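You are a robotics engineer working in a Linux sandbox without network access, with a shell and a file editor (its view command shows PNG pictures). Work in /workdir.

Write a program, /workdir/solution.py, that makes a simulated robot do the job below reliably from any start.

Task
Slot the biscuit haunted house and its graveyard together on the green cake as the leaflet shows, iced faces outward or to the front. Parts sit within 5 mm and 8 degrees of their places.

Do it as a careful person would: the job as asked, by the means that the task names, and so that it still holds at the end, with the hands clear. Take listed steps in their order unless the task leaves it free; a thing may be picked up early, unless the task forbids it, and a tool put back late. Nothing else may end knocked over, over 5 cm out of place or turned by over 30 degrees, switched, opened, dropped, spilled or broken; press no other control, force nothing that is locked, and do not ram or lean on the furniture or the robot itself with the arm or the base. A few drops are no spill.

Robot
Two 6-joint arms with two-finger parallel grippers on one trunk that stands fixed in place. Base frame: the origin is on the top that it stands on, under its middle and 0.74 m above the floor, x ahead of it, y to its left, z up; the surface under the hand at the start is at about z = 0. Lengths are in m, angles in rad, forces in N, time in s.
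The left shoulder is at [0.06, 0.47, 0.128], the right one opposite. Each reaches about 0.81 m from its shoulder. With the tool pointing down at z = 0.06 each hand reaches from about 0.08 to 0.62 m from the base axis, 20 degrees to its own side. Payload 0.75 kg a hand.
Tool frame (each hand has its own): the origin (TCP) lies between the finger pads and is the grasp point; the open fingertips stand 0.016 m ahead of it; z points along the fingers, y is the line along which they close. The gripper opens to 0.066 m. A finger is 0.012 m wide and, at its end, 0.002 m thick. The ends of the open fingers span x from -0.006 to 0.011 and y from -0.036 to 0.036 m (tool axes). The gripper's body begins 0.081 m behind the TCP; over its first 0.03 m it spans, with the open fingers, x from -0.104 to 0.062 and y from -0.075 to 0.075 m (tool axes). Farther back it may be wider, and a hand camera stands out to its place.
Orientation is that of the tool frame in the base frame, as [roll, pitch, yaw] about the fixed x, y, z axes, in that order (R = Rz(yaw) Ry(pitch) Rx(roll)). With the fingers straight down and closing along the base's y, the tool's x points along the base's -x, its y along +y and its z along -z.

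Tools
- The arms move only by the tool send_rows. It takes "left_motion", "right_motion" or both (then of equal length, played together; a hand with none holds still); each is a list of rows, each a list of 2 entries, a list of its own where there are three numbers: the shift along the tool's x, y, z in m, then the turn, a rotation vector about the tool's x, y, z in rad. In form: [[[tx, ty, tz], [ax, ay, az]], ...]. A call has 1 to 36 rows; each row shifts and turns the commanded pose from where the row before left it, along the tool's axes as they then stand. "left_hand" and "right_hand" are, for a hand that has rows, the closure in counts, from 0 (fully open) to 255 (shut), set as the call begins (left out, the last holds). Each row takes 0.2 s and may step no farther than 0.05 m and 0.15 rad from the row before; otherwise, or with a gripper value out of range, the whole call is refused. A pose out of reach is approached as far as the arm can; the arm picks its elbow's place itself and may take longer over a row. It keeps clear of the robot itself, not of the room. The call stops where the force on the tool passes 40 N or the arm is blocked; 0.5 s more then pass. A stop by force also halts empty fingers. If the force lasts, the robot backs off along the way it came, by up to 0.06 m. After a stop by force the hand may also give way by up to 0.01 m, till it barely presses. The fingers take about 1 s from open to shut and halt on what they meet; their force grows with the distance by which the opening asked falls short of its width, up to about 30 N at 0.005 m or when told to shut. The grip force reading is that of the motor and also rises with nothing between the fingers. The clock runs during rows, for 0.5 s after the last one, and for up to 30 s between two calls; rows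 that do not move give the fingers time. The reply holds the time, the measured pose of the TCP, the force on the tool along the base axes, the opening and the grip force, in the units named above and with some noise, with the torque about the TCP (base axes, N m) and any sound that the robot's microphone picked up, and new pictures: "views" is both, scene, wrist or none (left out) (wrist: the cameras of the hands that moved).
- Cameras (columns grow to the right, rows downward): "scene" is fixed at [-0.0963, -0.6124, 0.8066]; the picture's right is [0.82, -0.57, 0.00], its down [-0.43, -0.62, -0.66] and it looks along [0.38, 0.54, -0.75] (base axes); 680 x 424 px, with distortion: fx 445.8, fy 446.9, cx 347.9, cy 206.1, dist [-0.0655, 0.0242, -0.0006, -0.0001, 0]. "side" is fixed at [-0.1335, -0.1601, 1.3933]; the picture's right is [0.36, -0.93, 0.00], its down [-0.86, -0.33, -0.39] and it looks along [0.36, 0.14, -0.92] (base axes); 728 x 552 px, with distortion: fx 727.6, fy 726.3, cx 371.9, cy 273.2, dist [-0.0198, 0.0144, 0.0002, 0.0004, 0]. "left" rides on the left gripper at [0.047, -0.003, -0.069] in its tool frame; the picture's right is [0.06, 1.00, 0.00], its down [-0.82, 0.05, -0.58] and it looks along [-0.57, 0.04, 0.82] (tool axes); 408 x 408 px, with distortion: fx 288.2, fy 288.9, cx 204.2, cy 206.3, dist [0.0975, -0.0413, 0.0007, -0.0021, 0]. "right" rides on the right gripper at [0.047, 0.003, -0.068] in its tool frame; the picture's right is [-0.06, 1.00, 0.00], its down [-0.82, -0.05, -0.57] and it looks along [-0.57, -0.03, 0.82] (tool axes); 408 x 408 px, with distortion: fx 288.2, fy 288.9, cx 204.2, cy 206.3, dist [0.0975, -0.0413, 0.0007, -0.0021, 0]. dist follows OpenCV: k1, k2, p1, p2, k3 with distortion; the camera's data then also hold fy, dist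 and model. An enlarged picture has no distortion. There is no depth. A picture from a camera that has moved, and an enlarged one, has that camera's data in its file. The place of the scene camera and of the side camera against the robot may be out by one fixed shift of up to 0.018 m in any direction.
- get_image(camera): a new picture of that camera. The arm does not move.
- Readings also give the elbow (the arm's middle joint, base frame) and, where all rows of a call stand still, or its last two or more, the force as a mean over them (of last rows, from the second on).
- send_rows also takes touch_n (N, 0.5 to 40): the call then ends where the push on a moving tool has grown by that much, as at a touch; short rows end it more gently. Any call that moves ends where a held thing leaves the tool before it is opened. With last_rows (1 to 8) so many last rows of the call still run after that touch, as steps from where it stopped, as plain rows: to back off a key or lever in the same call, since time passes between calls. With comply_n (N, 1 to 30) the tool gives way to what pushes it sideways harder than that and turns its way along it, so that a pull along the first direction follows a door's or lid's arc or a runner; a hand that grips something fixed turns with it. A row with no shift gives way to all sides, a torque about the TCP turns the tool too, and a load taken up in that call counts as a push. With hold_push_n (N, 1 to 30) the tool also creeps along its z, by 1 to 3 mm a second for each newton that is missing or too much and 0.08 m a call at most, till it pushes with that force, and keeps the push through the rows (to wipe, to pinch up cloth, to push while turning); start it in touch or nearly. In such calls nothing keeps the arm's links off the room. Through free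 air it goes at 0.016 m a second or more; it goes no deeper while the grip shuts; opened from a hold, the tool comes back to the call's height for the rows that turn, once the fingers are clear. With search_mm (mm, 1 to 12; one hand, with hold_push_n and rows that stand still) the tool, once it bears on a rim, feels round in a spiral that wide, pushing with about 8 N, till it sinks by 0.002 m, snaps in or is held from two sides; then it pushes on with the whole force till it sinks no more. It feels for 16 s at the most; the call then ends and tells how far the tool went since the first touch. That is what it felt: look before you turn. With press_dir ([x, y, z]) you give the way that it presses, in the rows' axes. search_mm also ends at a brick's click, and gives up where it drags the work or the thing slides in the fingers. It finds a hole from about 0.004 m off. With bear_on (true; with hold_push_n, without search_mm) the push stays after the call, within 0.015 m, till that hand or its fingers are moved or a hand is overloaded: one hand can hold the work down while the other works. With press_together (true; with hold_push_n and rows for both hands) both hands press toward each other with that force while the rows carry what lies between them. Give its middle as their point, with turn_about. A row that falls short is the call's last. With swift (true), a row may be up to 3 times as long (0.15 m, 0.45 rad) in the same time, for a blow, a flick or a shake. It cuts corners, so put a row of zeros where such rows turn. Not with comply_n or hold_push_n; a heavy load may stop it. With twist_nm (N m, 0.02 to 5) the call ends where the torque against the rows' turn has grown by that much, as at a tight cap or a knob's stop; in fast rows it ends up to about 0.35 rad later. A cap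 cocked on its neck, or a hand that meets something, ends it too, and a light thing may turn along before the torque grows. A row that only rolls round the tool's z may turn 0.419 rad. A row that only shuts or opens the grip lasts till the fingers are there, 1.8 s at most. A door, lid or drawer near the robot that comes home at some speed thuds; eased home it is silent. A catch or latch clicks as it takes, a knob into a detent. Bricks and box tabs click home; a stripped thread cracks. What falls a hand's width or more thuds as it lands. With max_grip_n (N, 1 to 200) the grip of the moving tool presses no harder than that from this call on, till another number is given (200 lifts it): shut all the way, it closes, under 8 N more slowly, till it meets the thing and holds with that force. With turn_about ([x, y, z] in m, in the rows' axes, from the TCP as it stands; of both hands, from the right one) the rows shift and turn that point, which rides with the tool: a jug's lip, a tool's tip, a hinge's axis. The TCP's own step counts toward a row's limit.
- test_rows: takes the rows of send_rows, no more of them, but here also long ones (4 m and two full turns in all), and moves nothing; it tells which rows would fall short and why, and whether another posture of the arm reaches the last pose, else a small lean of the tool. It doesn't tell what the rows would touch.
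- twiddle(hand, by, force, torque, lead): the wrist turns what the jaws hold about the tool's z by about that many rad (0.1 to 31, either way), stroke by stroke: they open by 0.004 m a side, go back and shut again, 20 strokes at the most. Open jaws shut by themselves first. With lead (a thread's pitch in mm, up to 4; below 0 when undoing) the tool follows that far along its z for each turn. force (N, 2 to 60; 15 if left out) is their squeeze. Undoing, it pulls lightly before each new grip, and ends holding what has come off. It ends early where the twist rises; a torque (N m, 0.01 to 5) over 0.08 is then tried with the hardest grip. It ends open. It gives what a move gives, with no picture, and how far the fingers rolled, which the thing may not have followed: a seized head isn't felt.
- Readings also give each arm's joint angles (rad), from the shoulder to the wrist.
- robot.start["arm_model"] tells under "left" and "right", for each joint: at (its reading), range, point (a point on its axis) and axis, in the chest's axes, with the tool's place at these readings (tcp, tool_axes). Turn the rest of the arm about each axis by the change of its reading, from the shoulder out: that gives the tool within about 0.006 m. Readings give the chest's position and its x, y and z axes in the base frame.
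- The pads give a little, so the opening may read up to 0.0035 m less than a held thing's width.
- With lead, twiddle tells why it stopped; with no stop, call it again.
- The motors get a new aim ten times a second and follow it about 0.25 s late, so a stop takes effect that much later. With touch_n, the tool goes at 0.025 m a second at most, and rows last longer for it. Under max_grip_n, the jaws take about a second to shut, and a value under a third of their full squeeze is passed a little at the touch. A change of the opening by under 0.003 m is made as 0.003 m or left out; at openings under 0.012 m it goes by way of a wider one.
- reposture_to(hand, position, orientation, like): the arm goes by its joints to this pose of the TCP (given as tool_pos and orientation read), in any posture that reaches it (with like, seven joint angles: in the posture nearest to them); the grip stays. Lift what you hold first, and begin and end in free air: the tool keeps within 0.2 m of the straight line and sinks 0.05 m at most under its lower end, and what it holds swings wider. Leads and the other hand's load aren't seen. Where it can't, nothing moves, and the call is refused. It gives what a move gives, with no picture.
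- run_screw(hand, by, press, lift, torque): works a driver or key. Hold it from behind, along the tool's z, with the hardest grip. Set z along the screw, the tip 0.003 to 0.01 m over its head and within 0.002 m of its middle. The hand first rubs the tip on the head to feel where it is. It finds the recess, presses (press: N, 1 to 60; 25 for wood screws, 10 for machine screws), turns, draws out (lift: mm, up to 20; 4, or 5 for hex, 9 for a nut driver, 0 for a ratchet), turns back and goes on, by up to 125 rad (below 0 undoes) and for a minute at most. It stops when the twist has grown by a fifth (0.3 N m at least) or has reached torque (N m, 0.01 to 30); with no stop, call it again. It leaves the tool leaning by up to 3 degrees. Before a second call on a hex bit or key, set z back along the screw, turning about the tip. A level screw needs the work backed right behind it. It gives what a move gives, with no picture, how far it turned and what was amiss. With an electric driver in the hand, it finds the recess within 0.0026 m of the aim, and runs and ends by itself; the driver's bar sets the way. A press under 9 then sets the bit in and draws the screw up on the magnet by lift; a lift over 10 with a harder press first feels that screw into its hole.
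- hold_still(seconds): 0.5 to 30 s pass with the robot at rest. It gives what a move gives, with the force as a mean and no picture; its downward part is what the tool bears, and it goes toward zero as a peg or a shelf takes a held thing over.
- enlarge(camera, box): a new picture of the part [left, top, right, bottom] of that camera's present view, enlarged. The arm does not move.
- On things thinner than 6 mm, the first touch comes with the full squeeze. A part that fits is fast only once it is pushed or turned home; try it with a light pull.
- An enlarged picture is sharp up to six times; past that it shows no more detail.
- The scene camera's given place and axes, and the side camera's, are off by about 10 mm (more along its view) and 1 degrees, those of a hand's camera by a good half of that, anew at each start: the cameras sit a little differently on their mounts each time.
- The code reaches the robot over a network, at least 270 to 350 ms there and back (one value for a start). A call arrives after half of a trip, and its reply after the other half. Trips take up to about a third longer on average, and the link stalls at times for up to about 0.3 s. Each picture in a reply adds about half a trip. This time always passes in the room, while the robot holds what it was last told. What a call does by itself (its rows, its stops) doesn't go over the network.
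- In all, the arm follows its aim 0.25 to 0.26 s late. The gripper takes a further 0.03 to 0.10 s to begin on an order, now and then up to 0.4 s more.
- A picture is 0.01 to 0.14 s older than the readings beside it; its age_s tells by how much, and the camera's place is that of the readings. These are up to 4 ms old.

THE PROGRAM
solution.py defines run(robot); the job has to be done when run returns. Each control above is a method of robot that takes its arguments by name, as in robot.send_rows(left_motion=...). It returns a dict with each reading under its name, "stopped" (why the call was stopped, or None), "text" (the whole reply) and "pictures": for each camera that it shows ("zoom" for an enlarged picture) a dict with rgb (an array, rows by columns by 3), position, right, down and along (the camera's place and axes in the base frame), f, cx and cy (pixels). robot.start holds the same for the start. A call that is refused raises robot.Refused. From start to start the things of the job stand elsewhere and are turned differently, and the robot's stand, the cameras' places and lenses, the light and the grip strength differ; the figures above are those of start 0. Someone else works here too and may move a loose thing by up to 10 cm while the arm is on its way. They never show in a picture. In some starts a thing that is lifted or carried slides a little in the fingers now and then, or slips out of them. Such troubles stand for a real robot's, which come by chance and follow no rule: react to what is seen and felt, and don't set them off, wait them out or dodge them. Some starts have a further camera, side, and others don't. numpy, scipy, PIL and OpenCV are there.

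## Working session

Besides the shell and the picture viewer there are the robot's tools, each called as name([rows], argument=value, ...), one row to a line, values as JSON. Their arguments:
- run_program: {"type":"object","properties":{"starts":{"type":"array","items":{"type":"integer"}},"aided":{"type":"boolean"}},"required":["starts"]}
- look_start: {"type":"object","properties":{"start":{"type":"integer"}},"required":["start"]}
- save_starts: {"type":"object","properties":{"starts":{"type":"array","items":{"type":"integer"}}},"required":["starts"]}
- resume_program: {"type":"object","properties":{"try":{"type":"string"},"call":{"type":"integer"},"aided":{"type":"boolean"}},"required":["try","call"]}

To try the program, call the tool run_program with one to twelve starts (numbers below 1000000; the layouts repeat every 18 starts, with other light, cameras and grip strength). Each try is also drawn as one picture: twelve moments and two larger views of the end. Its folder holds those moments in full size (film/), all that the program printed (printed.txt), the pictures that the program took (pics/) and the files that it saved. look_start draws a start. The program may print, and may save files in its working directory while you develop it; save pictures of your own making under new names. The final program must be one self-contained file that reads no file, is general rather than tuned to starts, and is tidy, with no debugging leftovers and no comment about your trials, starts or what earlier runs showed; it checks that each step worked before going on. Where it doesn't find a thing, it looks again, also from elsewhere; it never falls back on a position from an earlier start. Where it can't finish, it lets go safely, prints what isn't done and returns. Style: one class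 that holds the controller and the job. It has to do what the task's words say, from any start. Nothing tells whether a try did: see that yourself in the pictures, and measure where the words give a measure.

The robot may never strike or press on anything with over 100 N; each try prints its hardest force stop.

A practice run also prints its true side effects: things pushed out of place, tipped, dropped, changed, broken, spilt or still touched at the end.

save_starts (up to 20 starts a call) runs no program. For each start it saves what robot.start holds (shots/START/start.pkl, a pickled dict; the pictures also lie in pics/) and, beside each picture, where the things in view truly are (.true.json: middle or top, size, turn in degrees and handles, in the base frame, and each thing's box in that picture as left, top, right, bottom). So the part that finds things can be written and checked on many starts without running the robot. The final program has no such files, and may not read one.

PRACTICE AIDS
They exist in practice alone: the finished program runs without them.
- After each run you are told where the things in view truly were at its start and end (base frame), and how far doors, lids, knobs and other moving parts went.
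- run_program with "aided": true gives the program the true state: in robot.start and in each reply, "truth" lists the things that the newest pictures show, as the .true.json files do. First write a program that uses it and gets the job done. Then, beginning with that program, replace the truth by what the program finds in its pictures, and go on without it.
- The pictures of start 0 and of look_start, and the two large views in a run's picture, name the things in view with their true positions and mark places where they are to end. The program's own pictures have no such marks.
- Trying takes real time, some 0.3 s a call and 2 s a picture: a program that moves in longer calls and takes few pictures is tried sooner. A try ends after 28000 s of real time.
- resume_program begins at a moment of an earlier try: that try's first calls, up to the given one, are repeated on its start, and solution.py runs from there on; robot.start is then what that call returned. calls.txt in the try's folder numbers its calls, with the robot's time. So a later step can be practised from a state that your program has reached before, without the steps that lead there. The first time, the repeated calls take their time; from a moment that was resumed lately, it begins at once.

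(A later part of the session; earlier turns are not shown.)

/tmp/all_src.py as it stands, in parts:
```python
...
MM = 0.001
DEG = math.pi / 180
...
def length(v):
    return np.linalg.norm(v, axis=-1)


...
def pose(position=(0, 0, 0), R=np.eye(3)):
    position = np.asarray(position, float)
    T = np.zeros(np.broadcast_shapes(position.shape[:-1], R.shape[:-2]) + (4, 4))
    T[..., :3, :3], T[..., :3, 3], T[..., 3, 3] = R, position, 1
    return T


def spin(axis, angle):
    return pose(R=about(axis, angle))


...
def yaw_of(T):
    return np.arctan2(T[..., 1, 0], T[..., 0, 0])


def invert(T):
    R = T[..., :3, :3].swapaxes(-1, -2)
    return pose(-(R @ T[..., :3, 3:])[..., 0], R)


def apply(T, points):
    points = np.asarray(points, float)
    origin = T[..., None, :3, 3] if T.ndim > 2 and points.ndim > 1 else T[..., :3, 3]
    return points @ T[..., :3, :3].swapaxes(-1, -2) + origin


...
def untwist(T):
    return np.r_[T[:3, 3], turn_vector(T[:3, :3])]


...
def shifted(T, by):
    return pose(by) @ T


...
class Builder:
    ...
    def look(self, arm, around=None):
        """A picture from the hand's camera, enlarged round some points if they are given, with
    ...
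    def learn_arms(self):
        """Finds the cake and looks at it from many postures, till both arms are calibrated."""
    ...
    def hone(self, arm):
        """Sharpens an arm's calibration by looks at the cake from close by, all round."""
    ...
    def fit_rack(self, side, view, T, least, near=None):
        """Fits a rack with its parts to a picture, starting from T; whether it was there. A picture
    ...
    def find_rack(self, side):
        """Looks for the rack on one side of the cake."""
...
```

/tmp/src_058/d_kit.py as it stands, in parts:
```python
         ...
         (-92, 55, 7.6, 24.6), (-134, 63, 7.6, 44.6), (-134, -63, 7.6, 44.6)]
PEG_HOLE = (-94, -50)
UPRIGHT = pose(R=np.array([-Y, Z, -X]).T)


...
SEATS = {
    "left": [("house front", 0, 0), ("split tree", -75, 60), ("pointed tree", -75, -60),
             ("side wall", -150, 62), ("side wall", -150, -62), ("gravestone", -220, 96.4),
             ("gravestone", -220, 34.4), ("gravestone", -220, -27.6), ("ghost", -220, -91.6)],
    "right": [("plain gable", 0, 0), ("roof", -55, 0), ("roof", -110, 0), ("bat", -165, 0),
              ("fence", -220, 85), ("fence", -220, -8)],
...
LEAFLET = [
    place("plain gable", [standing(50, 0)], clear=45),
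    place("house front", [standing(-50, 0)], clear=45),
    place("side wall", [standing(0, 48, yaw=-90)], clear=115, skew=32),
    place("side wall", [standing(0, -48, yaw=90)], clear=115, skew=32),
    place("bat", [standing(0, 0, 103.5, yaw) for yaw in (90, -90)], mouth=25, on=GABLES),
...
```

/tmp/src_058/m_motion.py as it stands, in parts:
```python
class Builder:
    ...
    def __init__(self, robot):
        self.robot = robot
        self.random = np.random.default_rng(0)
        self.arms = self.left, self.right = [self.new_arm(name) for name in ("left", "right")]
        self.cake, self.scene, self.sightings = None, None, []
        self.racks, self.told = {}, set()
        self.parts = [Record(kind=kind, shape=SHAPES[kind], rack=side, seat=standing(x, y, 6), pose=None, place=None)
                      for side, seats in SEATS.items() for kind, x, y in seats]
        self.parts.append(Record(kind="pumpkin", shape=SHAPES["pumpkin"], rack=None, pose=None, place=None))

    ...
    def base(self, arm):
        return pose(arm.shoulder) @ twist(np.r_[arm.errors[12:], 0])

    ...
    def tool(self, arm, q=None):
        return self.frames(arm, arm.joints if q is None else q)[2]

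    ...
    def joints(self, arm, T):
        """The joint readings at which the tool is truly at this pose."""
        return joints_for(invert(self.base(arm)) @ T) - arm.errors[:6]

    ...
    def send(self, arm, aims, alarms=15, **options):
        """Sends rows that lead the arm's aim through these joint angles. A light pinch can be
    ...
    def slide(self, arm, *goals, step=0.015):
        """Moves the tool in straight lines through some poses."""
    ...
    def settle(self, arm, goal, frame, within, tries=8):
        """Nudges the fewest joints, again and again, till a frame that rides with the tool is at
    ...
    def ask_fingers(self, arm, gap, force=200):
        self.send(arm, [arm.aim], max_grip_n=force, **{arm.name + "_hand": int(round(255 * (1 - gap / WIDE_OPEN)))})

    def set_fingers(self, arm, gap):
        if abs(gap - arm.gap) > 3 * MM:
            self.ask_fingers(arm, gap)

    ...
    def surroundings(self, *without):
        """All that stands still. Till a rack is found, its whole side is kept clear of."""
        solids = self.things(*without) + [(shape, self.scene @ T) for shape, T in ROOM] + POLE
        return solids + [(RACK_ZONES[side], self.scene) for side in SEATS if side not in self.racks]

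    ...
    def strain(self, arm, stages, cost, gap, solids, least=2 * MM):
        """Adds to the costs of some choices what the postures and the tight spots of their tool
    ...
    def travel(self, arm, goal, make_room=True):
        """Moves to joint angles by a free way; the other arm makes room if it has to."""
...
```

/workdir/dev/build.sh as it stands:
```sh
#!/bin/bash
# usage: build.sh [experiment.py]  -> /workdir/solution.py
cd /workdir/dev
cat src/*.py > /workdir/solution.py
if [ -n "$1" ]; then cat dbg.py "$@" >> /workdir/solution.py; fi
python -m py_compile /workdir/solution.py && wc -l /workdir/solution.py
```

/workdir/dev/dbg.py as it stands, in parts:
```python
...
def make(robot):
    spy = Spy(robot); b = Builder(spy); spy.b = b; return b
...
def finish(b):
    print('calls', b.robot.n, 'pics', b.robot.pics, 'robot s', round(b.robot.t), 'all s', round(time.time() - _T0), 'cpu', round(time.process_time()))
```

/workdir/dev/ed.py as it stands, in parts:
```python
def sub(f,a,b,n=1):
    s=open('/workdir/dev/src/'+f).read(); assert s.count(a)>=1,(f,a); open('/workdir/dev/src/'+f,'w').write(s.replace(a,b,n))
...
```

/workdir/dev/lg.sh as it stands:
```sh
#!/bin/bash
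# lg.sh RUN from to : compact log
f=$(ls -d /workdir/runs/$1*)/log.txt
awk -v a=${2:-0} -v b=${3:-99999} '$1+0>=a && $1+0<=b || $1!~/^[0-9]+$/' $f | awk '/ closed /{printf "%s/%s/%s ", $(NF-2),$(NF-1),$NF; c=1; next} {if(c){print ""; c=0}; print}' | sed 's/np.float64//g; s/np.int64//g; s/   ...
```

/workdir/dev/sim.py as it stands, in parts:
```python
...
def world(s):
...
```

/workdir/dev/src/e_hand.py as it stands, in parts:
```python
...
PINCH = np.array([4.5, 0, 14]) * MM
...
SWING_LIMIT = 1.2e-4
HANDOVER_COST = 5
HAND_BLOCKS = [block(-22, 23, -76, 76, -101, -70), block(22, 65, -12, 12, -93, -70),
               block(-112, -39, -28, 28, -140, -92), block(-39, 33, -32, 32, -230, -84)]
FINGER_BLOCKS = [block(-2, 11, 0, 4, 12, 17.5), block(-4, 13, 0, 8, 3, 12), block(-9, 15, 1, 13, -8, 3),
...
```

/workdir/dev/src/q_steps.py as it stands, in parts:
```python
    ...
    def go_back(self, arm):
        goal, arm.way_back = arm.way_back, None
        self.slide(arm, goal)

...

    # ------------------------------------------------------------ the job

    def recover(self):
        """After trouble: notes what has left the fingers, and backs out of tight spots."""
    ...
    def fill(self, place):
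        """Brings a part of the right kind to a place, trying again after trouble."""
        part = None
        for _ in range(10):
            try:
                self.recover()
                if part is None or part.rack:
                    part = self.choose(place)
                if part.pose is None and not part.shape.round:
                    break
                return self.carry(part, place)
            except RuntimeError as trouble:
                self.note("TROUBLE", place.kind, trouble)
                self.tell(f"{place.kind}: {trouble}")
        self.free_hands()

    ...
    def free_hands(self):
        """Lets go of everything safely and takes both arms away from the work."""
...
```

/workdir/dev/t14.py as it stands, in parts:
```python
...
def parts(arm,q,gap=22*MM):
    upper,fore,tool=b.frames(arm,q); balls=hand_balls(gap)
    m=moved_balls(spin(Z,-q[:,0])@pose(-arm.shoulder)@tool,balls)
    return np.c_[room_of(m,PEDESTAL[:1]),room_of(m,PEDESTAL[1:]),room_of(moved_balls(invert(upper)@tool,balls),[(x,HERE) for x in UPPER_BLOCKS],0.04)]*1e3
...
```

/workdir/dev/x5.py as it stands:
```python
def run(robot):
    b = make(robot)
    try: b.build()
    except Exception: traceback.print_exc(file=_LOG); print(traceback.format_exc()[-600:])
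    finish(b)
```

```bash
cd /workdir/dev; cat > t41.py <<'E'
from sim import *
for s in range(18):
    b=world(s);R=b.racks['left'];C=invert(b.cake)@R
    cs=apply(C,np.array([(22,-120,0),(22,120,0),(-242,-120,0),(-242,120,0)])*MM)[:,:2]*1e3
    seats=np.array([p.pose[:2,3]-b.left.shoulder[:2] for p in b.parts[5:9]])*1e3
    R2=b.racks['right']; s2=np.array([p.pose[:2,3]-b.right.shoulder[:2] for p in b.parts[13:15]])*1e3
    print(s,'yaw',round(yaw_of(R)/DEG),'corners',cs.round().astype(int).tolist(),'seats',seats.round().astype(int).tolist(),'r',length(seats).round().astype(int).tolist(),'right',length(s2).round())
E
python t41.py; sed -n 1,127p src/b_shapes.py
```

```text
0 yaw -1 corners [[68, 190], [72, 430], [-196, 194], [-192, 434]] seats [[154, -25], [153, -87], [152, -149], [150, -213]] r [156, 176, 212, 261] right [290. 222.]
1 yaw -8 corners [[72, 147], [105, 384], [-190, 184], [-156, 421]] seats [[162, 26], [153, -35], [144, -97], [135, -160]] r [164, 157, 174, 210] right [346. 284.]
2 yaw -5 corners [[89, 202], [110, 441], [-174, 225], [-153, 464]] seats [[144, 154], [139, 93], [133, 31], [128, -33]] r [211, 167, 137, 132] right [352. 262.]
3 yaw -14 corners [[43, 165], [101, 398], [-213, 229], [-155, 462]] seats [[144, 31], [129, -29], [114, -90], [98, -152]] r [147, 132, 145, 181] right [307. 245.]
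4 yaw 0 corners [[82, 150], [82, 390], [-182, 150], [-182, 390]] seats [[160, -15], [160, -77], [160, -139], [160, -203]] r [160, 177, 212, 258] right [332. 256.]
5 yaw 4 corners [[130, 192], [114, 431], [-133, 173], [-150, 413]] seats [[183, -14], [187, -76], [191, -138], [196, -202]] r [183, 202, 236, 281] right [265. 198.]
6 yaw 1 corners [[73, 139], [69, 379], [-191, 134], [-195, 374]] seats [[144, -7], [146, -69], [147, -131], [148, -195]] r [145, 161, 196, 244] right [332. 256.]
7 yaw 6 corners [[97, 187], [72, 425], [-165, 159], [-191, 398]] seats [[138, -26], [145, -88], [151, -149], [158, -213]] r [141, 169, 212, 265] right [312. 259.]
8 yaw -3 corners [[75, 151], [88, 390], [-188, 164], [-176, 404]] seats [[168, 113], [164, 51], [161, -11], [158, -75]] r [202, 172, 162, 175] right [347. 269.]
9 yaw -2 corners [[69, 184], [77, 424], [-195, 194], [-186, 433]] seats [[172, -4], [170, -66], [168, -128], [166, -192]] r [173, 183, 211, 254] right [295. 206.]
10 yaw 9 corners [[149, 225], [111, 462], [-112, 183], [-149, 420]] seats [[138, -24], [148, -85], [157, -147], [167, -210]] r [140, 170, 215, 268] right [271. 219.]
11 yaw 2 corners [[112, 157], [103, 397], [-152, 148], [-161, 388]] seats [[158, 4], [160, -58], [162, -120], [164, -184]] r [158, 170, 202, 247] right [347. 266.]
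12 yaw -6 corners [[36, 171], [61, 409], [-227, 198], [-202, 437]] seats [[142, 34], [136, -28], [129, -89], [123, -153]] r [146, 139, 157, 196] right [264. 203.]
13 yaw 7 corners [[83, 210], [53, 448], [-179, 178], [-209, 416]] seats [[145, 122], [152, 60], [160, -1], [168, -65]] r [189, 164, 160, 180] right [421. 338.]
14 yaw 1 corners [[128, 190], [124, 430], [-136, 186], [-140, 426]] seats [[142, 83], [143, 21], [144, -41], [146, -105]] r [165, 145, 150, 179] right [347. 260.]
15 yaw 3 corners [[51, 168], [38, 407], [-213, 154], [-226, 393]] seats [[122, 100], [126, 38], [129, -24], [132, -88]] r [158, 131, 131, 159] right [400. 319.]
16 yaw -2 corners [[70, 164], [79, 404], [-194, 173], [-185, 413]] seats [[157, 131], [155, 69], [152, 7], [150, -57]] r [204, 169, 153, 161] right [430. 343.]
17 yaw 3 corners [[177, 189], [165, 428], [-86, 175], [-99, 414]] seats [[185, -21], [189, -82], [192, -144], [195, -208]] r [186, 206, 240, 285] right [258. 189.]


# ---------------------------------------------------------------- shapes
# A shape is an outline in its own x-y plane, given a thickness along its z. A solid is a pair of
# a shape and its pose. What moves is also stood in for by balls: rows of centre and radius.

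def rectangle(x0, x1, y0, y1, radius=0.0):
    """An anticlockwise outline, with round corners if a radius is given."""
    if not radius:
        return np.array([(x0, y0), (x1, y0), (x1, y1), (x0, y1)], float)
    centres = rectangle(x0 + radius, x1 - radius, y0 + radius, y1 - radius)
    angles = (np.arange(4)[:, None] + 2 + np.linspace(0, 1, 6)) * math.pi / 2
    return (centres[:, None] + radius * np.stack([np.cos(angles), np.sin(angles)], -1)).reshape(-1, 2)


def circle(x, y, radius, corners=16):
    angles = np.arange(corners) * 2 * math.pi / corners
    return np.c_[x + radius * np.cos(angles), y + radius * np.sin(angles)]


def mirrored(half):
    """The whole outline from its right half, which runs upward."""
    half = np.array(half, float)
    return np.vstack([half, half[half[:, 0] != 0][::-1] * (-1, 1)])


def along(outline, spacing):
    """Points spread along the sides of an outline, and the direction of each."""
    points, ways = [], []
    for a, b in zip(outline, np.roll(outline, -1, axis=0)):
        count = max(1, round(length(b - a) / spacing))
        points += [a + (b - a) * (k + 0.5) / count for k in range(count)]
        ways += [unit(b - a)] * count
    return np.array(points), np.array(ways)


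def rim(outline, z, slopes, spacing=4.0, crease=1.0, contour=1.0):
    """Edge samples round an outline (mm) at the height z. Each row holds the point, the edge's
    direction, the normals of the two faces that meet there (slopes: degrees from z outward),
    and how plainly the edge shows as a crease between them and as a contour."""
    points, ways = along(outline, spacing)
    one = np.ones(len(points))
    outward = np.c_[ways[:, 1], -ways[:, 0], 0 * one]
    normals = [math.cos(a * DEG) * Z + math.sin(a * DEG) * outward for a in slopes]
    return np.c_[points * MM, z * MM * one, ways, 0 * one, *normals, crease * one, contour * one]


def prism(outline, low, high, edges=None):
    """A shape from an outline and its reach along z, all in mm."""
    cell = max(0.5, np.ptp(outline, axis=0).max() / 400)
    corner = outline.min(axis=0) - 60
    size = np.ceil((outline.max(axis=0) + 60 - corner) / cell).astype(int)
    solid = np.zeros(size[::-1], np.uint8)
    cv2.fillPoly(solid, [np.round((outline - corner) / cell * 16).astype(np.int32)], 1, shift=4)
    outside = cv2.distanceTransform(1 - solid, cv2.DIST_L2, cv2.DIST_MASK_PRECISE)
    inside = cv2.distanceTransform(solid, cv2.DIST_L2, cv2.DIST_MASK_PRECISE)
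    box = np.array([[*outline.min(axis=0), low], [*outline.max(axis=0), high]]) * MM
    return Record(outline=outline * MM, box=box, middle=box.mean(axis=0), edges=edges, round=False,
                  field=(outside - np.maximum(inside - 1, 0)) * cell * MM, corner=corner * MM, cell=cell * MM)


def block(x0, x1, y0, y1, z0, z1):
    return prism(rectangle(x0, x1, y0, y1), z0, z1)


def balls_of(shape, size, extra=0.0):
    """Balls of about this size (mm) that fill a block, each grown by the extra."""
    counts = np.maximum(np.round((shape.box[1] - shape.box[0]) / (size * MM)), 1).astype(int)
    cell = (shape.box[1] - shape.box[0]) / counts
    centres = shape.box[0] + (np.indices(counts).reshape(3, -1).T + 0.5) * cell
    return np.c_[centres, np.full(len(centres), 0.36 * length(cell) + extra * MM)]


def moved_balls(T, balls):
    centres = apply(T, balls[:, :3])
    return np.concatenate([centres, np.broadcast_to(balls[:, 3:], centres.shape[:-1] + (1,))], -1)


def from_outline(shape, points):
    """Signed distance of points from the outline, in the shape's x-y plane or, if the shape is
    round, in the plane through its y axis."""
    rows, columns = shape.field.shape
    x = np.hypot(points[..., 0], points[..., 2]) if shape.round else points[..., 0]
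    u, v = (x - shape.corner[0]) / shape.cell, (points[..., 1] - shape.corner[1]) / shape.cell
    column, row = np.clip(u, 0, columns - 1), np.clip(v, 0, rows - 1)
    near = shape.field[(row + 0.5).astype(int), (column + 0.5).astype(int)]
    return near + np.hypot(u - column, v - row) * shape.cell


def room_of(balls, solids, enough=0.04):
    """For each set in a stack of balls, its least distance from the solids, up to enough."""
    least = np.full(len(balls), enough)
    if not len(balls):
        return least
    reach = balls[..., 3].max() + enough
    low, high = balls[..., :3].min(axis=(0, 1)), balls[..., :3].max(axis=(0, 1))
    flat = balls.reshape(-1, 4)
    for shape, T in solids:
        middle, half = apply(T, shape.middle), abs(T[:3, :3]) @ (shape.box[1] - shape.middle) + reach
        if np.any(middle - half > high) or np.any(middle + half < low):
            continue
        near = np.flatnonzero(abs(flat[:, 0] - middle[0]) < half[0])
        for k in (2, 1):
            near = near[abs(flat[near, k] - middle[k]) < half[k]]
        local = (flat[near, :3] - T[:3, 3]) @ T[:3, :3]
        side = from_outline(shape, local)
        deep = np.maximum(shape.box[0, 2] - local[:, 2], local[:, 2] - shape.box[1, 2])
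        gap = np.where((side > 0) & (deep > 0), np.hypot(side, deep), np.maximum(side, deep))
        np.minimum.at(least, near // balls.shape[1], gap - flat[near, 3])
    return least


def hidden(solids, eye, points, grow=0.0):
    """Which points lie behind one of the solids, seen from the eye (or each from its own)."""
    result = np.zeros(len(points), bool)
    for shape, T in solids:
        start = (points - T[:3, 3]) @ T[:3, :3]
        ray = (eye - points) @ T[:3, :3] + 1e-12
        a, b = (shape.box[0] - grow - start) / ray, (shape.box[1] + grow - start) / ray
        enter = np.maximum(np.minimum(a, b).max(axis=1), 0)
        leave = np.minimum(np.maximum(a, b).min(axis=1), 1)
        hit = np.flatnonzero((leave > enter) & ~result)
        if len(hit):
            t = enter[hit, None] + (leave - enter)[hit, None] * np.linspace(0, 1, 14)
            inside = from_outline(shape, start[hit, None] + t[..., None] * ray[hit, None])
            result[hit] = inside.min(axis=1) < grow
    return result
```

```bash
cd /workdir/dev; cat ed.py; cat > /tmp/e1.py <<'E'
from ed import *
sub('q_steps.py','''    # ------------------------------------------------------------ the job
''','''    def draw_rack(self, arm, by):
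        """Slides an arm's rack away from the robot, by the rim behind the gable's empty slot."""
        gap, before = 22.5 * MM, self.racks[arm.name]
        grips = pose(RACK_RIM) @ spin(Z, np.array([90, -90]) * DEG) @ spin(Y, math.pi) @ pose(-PINCH)
        stages = [shifted(before @ grips, way) for way in (0.05 * Z, 0.015 * Z + by * X)]
        cost = self.strain(arm, stages, np.zeros(2), gap, self.surroundings())
        if not np.isfinite(cost.min()):
            raise RuntimeError("its rack cannot be drawn away")
        self.set_fingers(arm, gap)
        self.travel(arm, self.joints(arm, stages[0][cost.argmin()]))
        if self.fit_rack(arm.name, self.look(arm), before, 0.38):
            goal = self.racks[arm.name] @ grips[cost.argmin()]
            arm.way_back = shifted(goal, 0.05 * Z)
            for lift in (11 * MM, 0):
                self.slide(arm, shifted(goal, lift * Z))
                self.settle(arm, shifted(goal, lift * Z), pose(PINCH), (3, 0.8, 1, 30, 30, 30), 4)
            self.ask_fingers(arm, 12 * MM, 15)
            self.send(arm, [arm.aim] * 3)
            self.note("rim", arm.gap * 1e3, arm.squeeze)
            if arm.gap > 14 * MM and arm.squeeze > 5:
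                self.drawn.add(arm.name)
                arm.way_back = shifted(arm.way_back, by * X)
                self.slide(arm, shifted(self.tool(arm), by * X), step=6 * MM)
            self.ask_fingers(arm, gap)
            self.go_back(arm)
        self.find_rack(arm.name)
        self.note("drawn", untwist(invert(before) @ self.racks[arm.name]) * 1e3)
        if arm.name not in self.drawn:
            raise RuntimeError("its rack was not gripped")

    # ------------------------------------------------------------ the job

    def make_way(self, kind):
        """Draws a rack off, once, if parts of this kind stand in it too near to the arm's base."""
        for arm in self.arms:
            near = min([length((part.pose[:3, 3] - arm.shoulder)[:2]) for part in self.parts
                        if part.kind == kind and part.rack == arm.name], default=np.inf)
            if near < CRAMPED and arm.name not in self.drawn and not arm.load:
                self.draw_rack(arm, min(CRAMPED + 15 * MM - near, 28 * MM))
''')
sub('q_steps.py','''        for _ in range(10):
            try:
                self.recover()
''','''        for attempt in range(10):
            try:
                self.recover()
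                if attempt < 3:
                    self.make_way(place.kind)
''')
sub('m_motion.py','self.racks, self.told = {}, set()','self.racks, self.drawn, self.told = {}, set(), set()')
sub('e_hand.py','HANDOVER_COST = 5\n','HANDOVER_COST = 5\nCRAMPED = 148 * MM\n')
sub('d_kit.py','PEG_HOLE = (-94, -50)\n','PEG_HOLE = (-94, -50)\nRACK_RIM = np.array([13, 0, 19.5]) * MM\n')
E
PYTHONPATH=. python /tmp/e1.py; cat > x20.py <<'E'
def run(robot):
    b = make(robot)
    try:
        b.learn_arms()
        for side in SEATS: b.find_rack(side)
        for arm in b.arms: b.hone(arm)
        for side in SEATS: b.find_rack(side)
        for place in LEAFLET:
            if place.kind in ('house front', 'gravestone', 'ghost'):
                b.note('=====', place.kind); b.fill(place)
        b.free_hands()
    except Exception: traceback.print_exc(file=_LOG); print(traceback.format_exc()[-600:])
    finish(b)
E
cat > t42.py <<'E'
from sim import *
for s in (2,3,6,7,10,12,14,15):
    b=world(s);arm=b.left
    for place in LEAFLET[:9]:
        part=[p for p in b.parts if p.kind==place.kind and not p.place][0]
        part.pose=b.cake@place.poses[0];part.place=place;part.rack=None
    grips = pose(RACK_RIM) @ spin(Z, np.array([90, -90]) * DEG) @ spin(Y, math.pi) @ pose(-PINCH)
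    stages = [shifted(b.racks['left'] @ grips, way) for way in (0.05 * Z, 0.015 * Z + .028 * X)]
    print(s,b.strain(arm, stages, np.zeros(2), .0225, b.surroundings()))
E
./build.sh x20.py; python t42.py
```

```text
def sub(f,a,b,n=1):
    s=open('/workdir/dev/src/'+f).read(); assert s.count(a)>=1,(f,a); open('/workdir/dev/src/'+f,'w').write(s.replace(a,b,n))
def between(f,a,b,new):
    s=open('/workdir/dev/src/'+f).read(); i=s.index(a); j=s.index(b,i) if b else len(s); open('/workdir/dev/src/'+f,'w').write(s[:i]+new+s[j:])
def append(f,t): open('/workdir/dev/src/'+f,'a').write(t)
2029 /workdir/solution.py
2 [0. 0.]
3 [0. 0.]
6 [0. 0.]
7 [0. 0.]
10 [0.   0.98]
12 [0. 0.]
14 [0.   4.88]
15 [0. 0.]
```

```bash
cd /workdir/dev; ./build.sh x5.py
```

```text
2021 /workdir/solution.py
```

run_program(starts=[129,146])

```text
start 129: the program ran to its end; ended at 2633 s after 1206 calls; force stops 0; side effects: none; picture: runs/060_start129/film.png
truly, at the start (base frame, m): gingerbread house front middle [0.394, 0.354, 0.078], turned -104.0 degrees; gingerbread side wall middle [0.264, 0.452, 0.047], turned -104.0 degrees; gingerbread side wall middle [0.233, 0.331, 0.047], turned -104.0 degrees; split tree biscuit middle [0.336, 0.431, 0.057], turned -104.0 degrees; pointed tree biscuit middle [0.307, 0.315, 0.055], turned -104.0 degrees; ghost biscuit middle [0.158, 0.32, 0.041], turned -104.0 degrees; gravestone biscuit middle [0.205, 0.502, 0.035], turned -104.0 degrees; gravestone biscuit middle [0.189, 0.442, 0.035], turned -104.0 degrees; gravestone biscuit middle [0.174, 0.382, 0.035], turned -104.0 degrees; plain gingerbread gable middle [0.472, -0.3, 0.078], turned -87.0 degrees; bat biscuit middle [0.307, -0.308, 0.041], turned -87.0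 degrees; roof biscuit middle [0.362, -0.305, 0.053], turned -87.0 degrees; roof biscuit middle [0.417, -0.303, 0.053], turned -87.0 degrees; sugar pumpkin middle [0.015, -0.194, 0.023], turned -13.0 degrees; fence biscuit middle [0.248, -0.226, 0.032], turned -87.0 degrees; fence biscuit middle [0.253, -0.319, 0.032], turned -87.0 degrees
truly, at the end (base frame, m): gingerbread house front middle [0.33, 0.095, 0.078], turned -90.0 degrees; gingerbread side wall middle [0.38, 0.047, 0.047], turned 0.0 degrees; gingerbread side wall middle [0.38, 0.143, 0.047], turned -180.0 degrees; split tree biscuit middle [0.392, -0.05, 0.057], turned -90.0 degrees; pointed tree biscuit middle [0.392, -0.05, 0.071], turned 180.0 degrees; ghost biscuit middle [0.288, 0.15, 0.041], turned -90.0 degrees; gravestone biscuit middle [0.31, -0.012, 0.035], turned -90.0 degrees; gravestone biscuit middle [0.258, -0.045, 0.035], turned -90.0 degrees; gravestone biscuit middle [0.31, -0.072, 0.035], turned -90.0 degrees; plain gingerbread gable middle [0.43, 0.095, 0.078], turned -90.0 degrees; bat biscuit middle [0.38, 0.095, 0.161], turned -180.0 degrees; roof biscuit middle [0.379, 0.055, 0.116], turned 0.0 degrees; roof biscuit middle [0.381, 0.134, 0.116], turned 180.0 degrees; sugar pumpkin middle [0.286, 0.045, 0.029], turned 124.0 degrees; fence biscuit middle [0.246, 0.158, 0.032], turned -90.0 degrees; fence biscuit middle [0.246, 0.032, 0.032], turned -90.0 degrees
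roof: it does not go in
fence: it does not go in
The house and its graveyard are built.
calls 1206 pics 185 robot s 1860 all s 1981 cpu 123

start 146: the program ran to its end; ended at 2896 s after 1371 calls; force stops 0; side effects: none; picture: runs/060_start146/film.png
truly, at the start (base frame, m): gingerbread house front middle [0.415, 0.51, 0.078], turned -95.0 degrees; gingerbread side wall middle [0.271, 0.585, 0.047], turned -95.0 degrees; gingerbread side wall middle [0.26, 0.461, 0.047], turned -95.0 degrees; split tree biscuit middle [0.346, 0.576, 0.057], turned -95.0 degrees; pointed tree biscuit middle [0.335, 0.457, 0.055], turned -95.0 degrees; ghost biscuit middle [0.188, 0.438, 0.041], turned -95.0 degrees; gravestone biscuit middle [0.205, 0.625, 0.035], turned -95.0 degrees; gravestone biscuit middle [0.199, 0.563, 0.035], turned -95.0 degrees; gravestone biscuit middle [0.193, 0.502, 0.035], turned -95.0 degrees; plain gingerbread gable middle [0.341, -0.196, 0.078], turned -87.0 degrees; bat biscuit middle [0.177, -0.204, 0.041], turned -87.0 degrees; roof biscuit middle [0.231, -0.201, 0.053], turned -87.0 degrees; roof biscuit middle [0.286, -0.199, 0.053], turned -87.0 degrees; sugar pumpkin middle [0.552, -0.148, 0.023], turned 56.0 degrees; fence biscuit middle [0.118, -0.121, 0.032], turned -87.0 degrees; fence biscuit middle [0.122, -0.214, 0.032], turned -87.0 degrees
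truly, at the end (base frame, m): gingerbread house front middle [0.28, 0.195, 0.078], turned -90.0 degrees; gingerbread side wall middle [0.33, 0.147, 0.047], turned 0.0 degrees; gingerbread side wall middle [0.33, 0.243, 0.047], turned -180.0 degrees; split tree biscuit middle [0.342, 0.05, 0.057], turned -90.0 degrees; pointed tree biscuit middle [0.342, 0.05, 0.071], turned 0.0 degrees; ghost biscuit middle [0.238, 0.25, 0.041], turned -90.0 degrees; gravestone biscuit middle [0.26, 0.028, 0.035], turned -90.0 degrees; gravestone biscuit middle [0.26, 0.088, 0.035], turned -90.0 degrees; gravestone biscuit middle [0.208, 0.055, 0.035], turned -90.0 degrees; plain gingerbread gable middle [0.38, 0.195, 0.078], turned -90.0 degrees; bat biscuit middle [0.329, 0.195, 0.161], turned 0.0 degrees; roof biscuit middle [0.329, 0.155, 0.116], turned 0.0 degrees; roof biscuit middle [0.329, 0.234, 0.116], turned -180.0 degrees; sugar pumpkin middle [0.236, 0.145, 0.029], turned -5.0 degrees; fence biscuit middle [0.195, 0.258, 0.032], turned -90.0 degrees; fence biscuit middle [0.196, 0.132, 0.032], turned -90.0 degrees
side wall: it does not go in
fence: it does not go in
The house and its graveyard are built.
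calls 1371 pics 192 robot s 1994 all s 2095 cpu 104
```

```bash
cd /workdir/dev; for r in 060_start129 060_start146; do echo == $r; grep -E "rim|drawn|TROUBLE|leant|barred|=====" ../runs/$r/log.txt | sed 's/np.float64//g' | cut -c1-150 | tr '\n' ';'; echo; grep -E " (closed|phase) " ../runs/$r/log.txt | awk '/phase/{printf "[p%s %s] ", $3,$4; next}{printf "%s/%s/%s ", $(NF-2),$(NF-1),$NF}'; echo; done
```

```text
== 060_start129
154 ===== plain gable;206 ===== house front;259 ===== side wall;314 ===== side wall;378 ===== bat;467 ===== roof;581 ===== roof;625 TROUBLE roof it does not go in;651 ===== split tree;700 ===== pointed tree;769 ===== gravestone;779 rim 18.1 13.0;788 drawn [19.79  5.32  0.    0.    0.    9.68];831 ===== gravestone;919 ===== gravestone;965 ===== pumpkin;1012 ===== ghost;1054 ===== fence;1110 ===== fence;1149 TROUBLE fence it does not go in;1172 TROUBLE fence it does not go in;
[p0 10.6] 10.8/6.2/2.0 [p0 10.333] 10.3/5.9/3.0 [p0 10.6] 10.8/6.2/1.3 [p0 10.333] 10.3/5.9/3.1 [p4 10.6] 10.8/6.2/2.1 [p3 10.6] 10.8/6.2/1.3 [p0 10.238] 10.3/5.9/3.1 [p0 10.333] 10.5/6.2/3.2 [p3 10.6] 10.8/5.9/1.4 [p2 10.238] 10.3/5.7/3.2 [p0 10.333] 10.3/5.9/2.9 [p0 10.6] 10.5/5.7/1.5 11.1/6.2/0.1 [p0 10.333] 10.3/5.7/2.2 [p0 10.333] 10.3/5.9/3.2 [p0 10.333] 10.3/5.9/3.3 [p2 10.6] 10.5/6.5/2.8 [p1 10.6] 10.5/6.2/2.2 11.1/6.7/1.4 [p1 10.333] 10.3/5.9/2.6 [p1 10.333] 10.5/5.9/2.8 4/27.8/2.4 [p2 10.518] 10.5/5.9/2.6 [p2 10.6] 10.5/6.2/2.2 [p0 10.6] 10.8/6.5/2.3 
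== 060_start146
160 ===== plain gable;218 ===== house front;269 ===== side wall;356 ===== side wall;407 TROUBLE side wall it does not go in;435 TROUBLE side wall it does not go in;475 ===== bat;526 ===== roof;619 ===== roof;667 ===== split tree;728 ===== pointed tree;824 ===== gravestone;838 rim 18.0 13.4;848 drawn [21.89  2.08  0.    0.    0.    1.96];900 ===== gravestone;967 ===== gravestone;1016 ===== pumpkin;1061 ===== ghost;1131 ===== fence;1173 TROUBLE fence it does not go in;1194 TROUBLE fence it does not go in;1286 ===== fence;
[p3 10.5] 10.5/6.0/3.7 [p2 10.5] 10.5/6.0/2.8 11.0/6.5/0.8 [p0 10.5] 10.5/6.0/3.0 [p2 10.5] 10.5/6.0/2.8 [p4 10.5] 10.5/6.0/3.7 [p1 10.5] 10.5/6.0/2.8 [p3 10.5] 10.5/6.0/1.7 [p1 10.267] 10.3/5.5/3.7 [p1 10.5] 10.5/5.7/3.8 [p4 10.5] 10.5/6.0/2.7 11.0/6.5/2.0 [p2 10.5] 10.5/6.0/2.8 [p7 10.5] 10.5/5.7/3.7 [p1 10.5] 10.5/6.0/2.8 4/25.7/4.4 10.0/5.7/4.8 [p1 10.5] 10.5/6.0/3.6 [p3 10.5] 10.5/5.5/2.7 [p0 10.5] 10.5/5.7/2.3 10.0/5.7/4.9 
```

```bash
cd /workdir/dev; ./lg.sh 060_start129 1130 1206 | grep -v -E "vantage|travel|true up" | cut -c1-170; echo; ./lg.sh 060_start129 610 645 | grep -v -E "vantage|travel|true up" | cut -c1-170
```

```text
 [ 25.61 -184.77 25. ]]
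1134 fit fence [(0.81)] 184 [0.82 0.35 1.64 0.39 4.4 0.69]
1134 grip 2.0 [0.36 0.41 0.67]
1135 settled right 0 [ 0.75 2.02 0.21 -4.01 -0.18 -1.79]
1138 fit fence [(0.87)] 93 [-0.08 0.13 0.07 -0.1 -0.02 -0.19]
1138 grip 2.6 [0.49 0.31 0.48]
1145 settled right 7 [-0.52 -0.46 0.49 -1.48 -1.02 -5.25]
1147 fit fence [(0.81)] 71 [ 0.53 0.14 -0.35 -0.24 -0.25 -0.15]
1147 grip 2.3 [0.62 0.07 0.33]
1147 found [ 0.86 13.69 -0.58 4.1 2.75 13.25]
1149 fit fence [(0.78)] 78 [ 2.31 0.07 -1.84 -0.1 -3.92 0.04]
1149 grip 1.7 [ 0.68 -0.05 0.37]
1149 found [ 1.13 12.11 -0.67 4.08 1.53 86.85]
1149 TROUBLE fence it does not go in
1151 plan fence 0.163 right [ 4.9 28.33 0.68] [-0.13 -0.99 0. ]
1160 fit fence [(0.66), (0.68)] 196 [ 0.68 -0.46 0.04 0.87 2.91 -0.39]
1160 grip 1.7 [ 0.22 0.83 -0.04]
1161 settled right 0 [-1.27 -0.46 -0.11 0.5 -1.43 -4.37]
1164 fit fence [(0.79)] 111 [-0.12 0.05 -0.32 -0.14 -0.46 0.01]
1164 grip 1.9 [ 0.26 0.69 -0.02]
1170 settled right 6 [ 0.23 -0.85 -0.09 -0.33 -0.53 0.54]
1172 fit fence [(0.74)] 80 [-1.1 0. -0.94 -0.08 5.19 -0. ]
1172 grip 2.4 [ 0.25 0.6 -0.08]
1172 found [ -1.08 12.82 -0.11 -0.56 0.62 -84.58]
1172 TROUBLE fence it does not go in
1174 plan fence 2.094 right [ 4.33 27.07 0.25] [ 0. -1. -0.01]
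1184 fit fence [(0.88)] 175 [-0.01 0.03 0.05 -0.1 0. 0.1 ]
1184 grip 2.2 [0.28 0.5 0.02]
1185 settled right 0 [-0.59 0.42 -0.62 4.08 3.59 -2.4 ]
1188 fit fence [(0.86)] 88 [-0.2 -0.08 0.23 -0.04 -0.11 0.07]
1188 grip 1.7 [0.21 0.46 0.09]
1191 settled right 3 [-0. -0.26 0.07 1.03 0.68 -1.82]
1193 fit fence [(0.78)] 67 [ 0.24 0. -0.52 -0.16 0.02 0.02]
1193 grip 2.7 [0.21 0.31 0.11]
1193 found [ 0.42 13.91 -0.04 0.64 -0.92 5.69]
1195 fit fence [(0.78)] 64 [ 0.09 0.02 0.06 -0.18 0.47 0.01]
1195 grip 2.5 [0.23 0.13 0.11]
1195 found [ 0.38 10.27 0.4 -0.43 -0.75 2.93]
1196 settled right 0 [ 0.76 -0.73 0.18 1.75 0.39 -0.05]
1197 fit fence [(0.81)] 57 [-0.27 -0.09 0.3 -0.07 -1.99 0.04]
1197 grip 1.6 [0.14 0.06 0.16]
1197 found [ 0.45 1.29 -0.13 -0.54 -1.07 34.84]
1201 fit fence [(0.72)] 120 [ 0.12 -0.05 0.08 -0.55 -0.03 -0.13]
1201 PLACED fence 0.724 [ 0.12 -0.05 0.08 -0.55 -0.03 -0.13]

 [ 25.61 -184.77 25. ]]
611 fit house front [(0.87)] 205 [ 0.17 -0.07 0.15 0.1 -0.14 -0.08]
611 fit plain gable [(0.86)] 87 [ 0.09 -0.29 0.04 0.45 -0.16 0.04]
611 fit roof [(0.77)] 322 [-1.35 0.17 -0.46 -0.31 -0.09 0.06]
611 grip 3.2 [ 0.18 -0.31 0.06]
612 settled right 0 [ 0.1 0.54 1.35 -4.37 -0.78 -1.81]
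615 fit roof [(0.76)] 111 [-0.11 0.02 1.05 0.11 -0.77 -0.08]
615 grip 3.0 [ 0.19 -0.21 -0.03]
617 fit roof [(0.79)] 102 [-0.64 -0.04 0.14 -0.08 0.12 0.13]
617 grip 3.0 [ 0.15 -0.29 0.1 ]
621 settled right 4 [ 0.03 0.31 -0.22 7.36 3.53 0.86]
623 fit roof [(0.8)] 94 [ 0.21 0.01 -0.06 0.05 -0.12 -0.04]
623 grip 3.4 [ 0.17 -0.24 0.06]
623 found [ -0.2 7.65 1.67 -10.91 -1.71 -4.93]
625 fit roof [(0.75)] 94 [-0.25 -0.01 0.1 0. -0.05 0.04]
625 grip 3.0 [ 0.15 -0.24 0.09]
625 found [-0.51 6.88 1.25 -7.96 -3.99 -6.1 ]
625 TROUBLE roof it does not go in
626 plan roof 0.031 right [-1.35 74.18 -0.15] [ 0.84 -0.55 -0. ]
635 fit house front [(0.87)] 181 [ 0.1 -0.1 0.02 0.07 0.24 0.04]
635 fit plain gable [(0.92)] 76 [ 0.15 0.03 -0.07 -0.15 0.03 -0.09]
635 fit roof [(0.79)] 280 [ 1.9 -0.74 -1.25 -0.18 0.23 -0.32]
635 grip 2.9 [-0.57 -0.42 -0.23]
636 settled right 0 [-0.5 -1.13 -0.8 1.05 -0.01 -1.35]
639 fit roof [(0.71), (0.71)] 105 [-0.93 0.04 1.15 0.19 -0.27 -0.11]
639 grip 2.9 [-0.54 -0.23 -0.34]
641 fit roof [(0.75)] 106 [-0.03 0.03 -0.11 0.15 0.05 -0.08]
641 grip 3.0 [-0.51 -0.08 -0.42]
642 settled right 1 [ 0.3 -0.01 0.15 1.7 -3.89 0.41]
644 fit roof [(0.84)] 87 [ 1.27 0.03 -0.53 0.09 0.03 -0.09]
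644 grip 2.9 [-0.46 0.02 -0.51]
644 found [-0.13 4.72 0.73 -6.74 4.26 -0.38]
```

```bash
cd /workdir/dev; ./lg.sh 060_start146 385 474 | grep -v -E "vantage|travel|true up" | cut -c1-170; echo; ./lg.sh 060_start146 1158 1286 | grep -v -E "vantage|travel|true up" | cut -c1-170
```

```text
 [ 561.49 -126.34 25. ]]
388 fit side wall [(0.85)] 304 [-0.14 -0.05 0.72 -0.4 1.81 0.67]
388 grip 2.3 [-0.05 -0.39 0.68]
389 settled left 0 [-1.07 2.51 1.17 -6.91 -1.74 1.8 ]
392 fit side wall [(0.94)] 152 [ 0.33 0.1 -0.91 0.23 -0.35 0.13]
392 grip 2.7 [ 0.04 -0.16 0.8 ]
394 settled left 1 [ 0.52 -0.44 -0.62 4.01 -0. -0.88]
397 fit side wall [(0.76)] 148 [ 0.31 0.23 0.71 -0.66 -0.08 0.04]
397 grip 2.3 [ 0.26 -0.82 0.84]
405 settled left 8 [-0.79 0.47 -0.51 -2.92 2.14 2.27]
407 fit side wall [(0.64), (0.77)] 144 [-0.7 0.17 -2.72 -0.61 -0.11 -0. ]
407 grip 2.7 [ 0.51 -1.43 0.84]
407 found [ 1.2 15.51 0.13 11.22 -1.31 -1.57]
407 TROUBLE side wall it does not go in
409 plan side wall 0.0 left [-0.2 64.06 0.51] [ 0.11 -0.99 0.02]
417 fit side wall [(0.92)] 225 [-0.21 -0.68 0.91 1.23 -0.16 0.24]
417 grip 2.9 [-0.16 -0.2 1.07]
418 settled left 0 [ 1.12 -1.78 0.5 0.65 -2.47 -2.6 ]
421 fit side wall [(0.85)] 166 [ 0.45 0.11 0.07 -0.39 0.29 0.12]
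421 grip 2.6 [-0.07 -0.59 1.19]
423 settled left 1 [-0.32 -0.65 -0.72 2.31 5.73 1.15]
426 fit side wall [(0.89)] 145 [ 0.2 0.22 0.25 -0.64 -0.61 -0.02]
426 grip 2.8 [ 0.15 -1.25 1.16]
431 settled left 5 [-0.25 0.22 -0.18 -3.99 -1.86 -0.37]
433 fit side wall [(0.87)] 125 [ 0.02 0.2 0.13 -0.61 -0.01 -0.03]
433 grip 2.6 [ 0.34 -1.86 1.13]
433 found [-0.83 14.9 -1.83 18.29 1.4 -2.76]
435 fit side wall [(0.82)] 121 [-0.36 0.01 -0.97 -0. 0.68 -0.05]
435 grip 3.2 [ 0.38 -1.85 1.11]
435 found [ -1.16 13.51 -1.56 19.99 1.48 -18.14]
435 TROUBLE side wall it does not go in
437 plan side wall 0.0 left [-0.14 64.47 0.38] [ 0.12 -0.99 0.03]
446 fit side wall [(0.84)] 285 [-0.25 0.93 0.03 2.79 -1.5 -0.77]
446 grip 2.1 [1.31 0.93 0.32]
447 settled left 0 [ 1.76 -0.24 1.09 -2.93 -3.49 0.97]
450 fit side wall [(0.79)] 163 [ 0.84 -0.05 -0.35 -0.14 0.4 -0.11]
450 grip 2.7 [1.26 0.79 0.21]
454 settled left 3 [ 0.6 0.12 0.99 -6. -5.84 4.86]
457 fit side wall [(0.79)] 144 [-1.18 0.15 0.41 -0.6 -0.17 0.08]
457 grip 2.8 [1.42 0.19 0.28]
459 fit side wall [(0.91)] 146 [ 0.1 0.19 0.44 -0.59 0.14 0.05]
459 grip 2.7 [ 1.61 -0.4 0.34]
463 settled left 4 [-0.02 -0.17 0.51 -4.35 -0.74 1.29]
465 fit side wall [(0.92)] 140 [ 0.03 0.18 -1.06 -0.43 -0.08 0.01]
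465 grip 2.8 [ 1.8 -0.83 0.35]
465 found [ 0.12 15.39 -0.72 9.77 0.24 -0.1 ]
467 fit side wall [(0.83)] 115 [-0.75 0.06 -0.13 -0.29 -0.13 -0.03]
467 grip 3.1 [ 1.87 -1.12 0.32]
467 found [ 0.4 8.7 -3.35 28.01 4.73 -8.05]
470 settled left 2 [ 0.11 0.23 0.33 -5.16 -0.59 3.98]
471 fit side wall [(0.63), (0.63)] 108 [ 0.05 0.17 0.41 -0.26 -0.6 0.02]
471 grip 3.0 [ 2.03 -1.39 0.33]
471 found [ 0.54 0.38 -0.79 9.79 0.77 6.43]

 [ 561.49 -126.34 25. ]]
1163 fit fence [(0.62), (0.62)] 193 [-1.09 0.19 -0.68 0.08 -6.09 -0.77]
1163 grip 3.8 [ 0.17 0.12 -0.76]
1166 settled left 1 [ 0.14 -0.98 -0.31 0.53 1.21 -1.25]
1169 fit fence [(0.68), (0.68)] 99 [-0.02 0.01 -0.23 -0.03 0.4 0.08]
1169 grip 3.5 [ 0.19 0.09 -0.68]
1171 settled left 2 [-0.46 0.09 0.47 -2.95 -0.29 2.01]
1173 fit fence [(0.55), (0.67)] 71 [ 1.17 0.05 -1.55 -0.3 -6.72 -0.03]
1173 grip 3.6 [ 0.26 -0.13 -0.71]
1173 found [ 0.63 12.33 0.75 -5.65 1.66 102.74]
1173 TROUBLE fence it does not go in
1175 plan fence 1.269 left [-5.67 25.98 0.26] [ 0.08 -1. 0. ]
1184 fit fence [(0.69), (0.69)] 191 [-0.27 0.21 1.34 0.74 -1.52 0.29]
1184 grip 3.9 [ 0.48 0.63 -0.41]
1185 settled left 0 [ 0.86 -0.58 0.3 -0.31 2.69 -1.98]
1188 fit fence [(0.57), (0.57)] 96 [ 0.53 0.01 -0.13 -0.12 -0.47 0.05]
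1188 grip 3.2 [ 0.49 0.5 -0.36]
1192 settled left 4 [ 0.33 1.24 -0.54 1.46 -5.63 3.94]
1194 fit fence [(0.61), (0.62)] 72 [ 0.61 0.04 0.45 -0.34 -4.71 0.17]
1194 grip 3.4 [ 0.53 0.19 -0.16]
1194 found [ 0.41 11.99 0.34 3.82 3.7 73.08]
1194 TROUBLE fence it does not go in
1196 plan fence 12.471 left handover [-4.85 27.62 0.53] [-0.03 -1. -0. ]
1204 fit fence [(0.67), (0.67)] 190 [-0.8 0.36 0.05 -0.3 -0.84 -1.31]
1204 grip 3.8 [ 0.87 -0.1 -1.48]
1219 phase 3 10.5
1222 settled right 0 [ 0.32 0.1 -1.46 4.8 -5.42 6.55]
1225 settled right 1 [ 0.22 -0.05 -0.79 -3.82 0.99 -0.36]
10.5/5.5/2.7 
1231 plan fence 7.455 right handover [11.2 12.78 0. ] [-0.92 0.39 0. ]
1244 fit fence [(0.67), (0.67)] 253 [-0. -1.26 0.09 -1.82 -0.91 -0.01]
1244 grip 3.7 [-1.26 -1.82 -0.02]
1247 phase 0 10.5
1250 settled left 0 [-1.99 -0.76 -1.82 -3.41 -2.55 -0.87]
1254 settled left 2 [ -0.74 0.16 0.26 -0.72 -10.66 1.66]
10.5/5.7/2.3 
1260 plan fence 0.072 left [-7.37 27.58 0. ] [ 0.18 -0.98 0. ]
1273 fit fence [(0.71), (0.71)] 205 [-0.07 -0.41 -1.01 -0.24 -0.95 0.06]
1273 grip 2.9 [-0.41 -0.24 0.06]
1274 settled left 0 [ 0.39 0.27 -0.3 1.82 2.87 1.23]
1277 fit fence [(0.64), (0.64)] 101 [-0.12 -0.05 -0.17 0.01 0.83 0.05]
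1277 grip 2.7 [-0.46 -0.23 0.12]
1278 settled left 1 [ 0.37 -0.74 -0.12 2.73 -0.38 3.37]
1280 fit fence [(0.81)] 77 [-0.08 -0.11 0.67 0.23 0.08 0.25]
1280 grip 2.7 [-0.57 0. 0.37]
1280 found [ -1.55 10.97 0.25 -9.36 -6.33 -10.1 ]
1281 settled left 0 [-0.94 -0.56 -0.32 2.95 -0.83 0.85]
1282 fit fence [(0.7), (0.7)] 66 [-0.51 -0.1 -1.06 -0.08 -1.71 -0.04]
1282 grip 2.6 [-0.66 -0.09 0.33]
1282 found [ -0.57 2.31 0.26 -4.67 1.1 -30.62]
1286 fit fence [(0.73)] 112 [-0.26 0.26 0.11 0.1 -0.05 -0.08]
1286 PLACED fence 0.732 [-0.26 0.26 0.11 0.1 -0.05 -0.08]
1286 ===== fence
1286 plan fence 2.101 right [ 3.5 28.75 0. ] [-0.32 -0.95 0. ]
```

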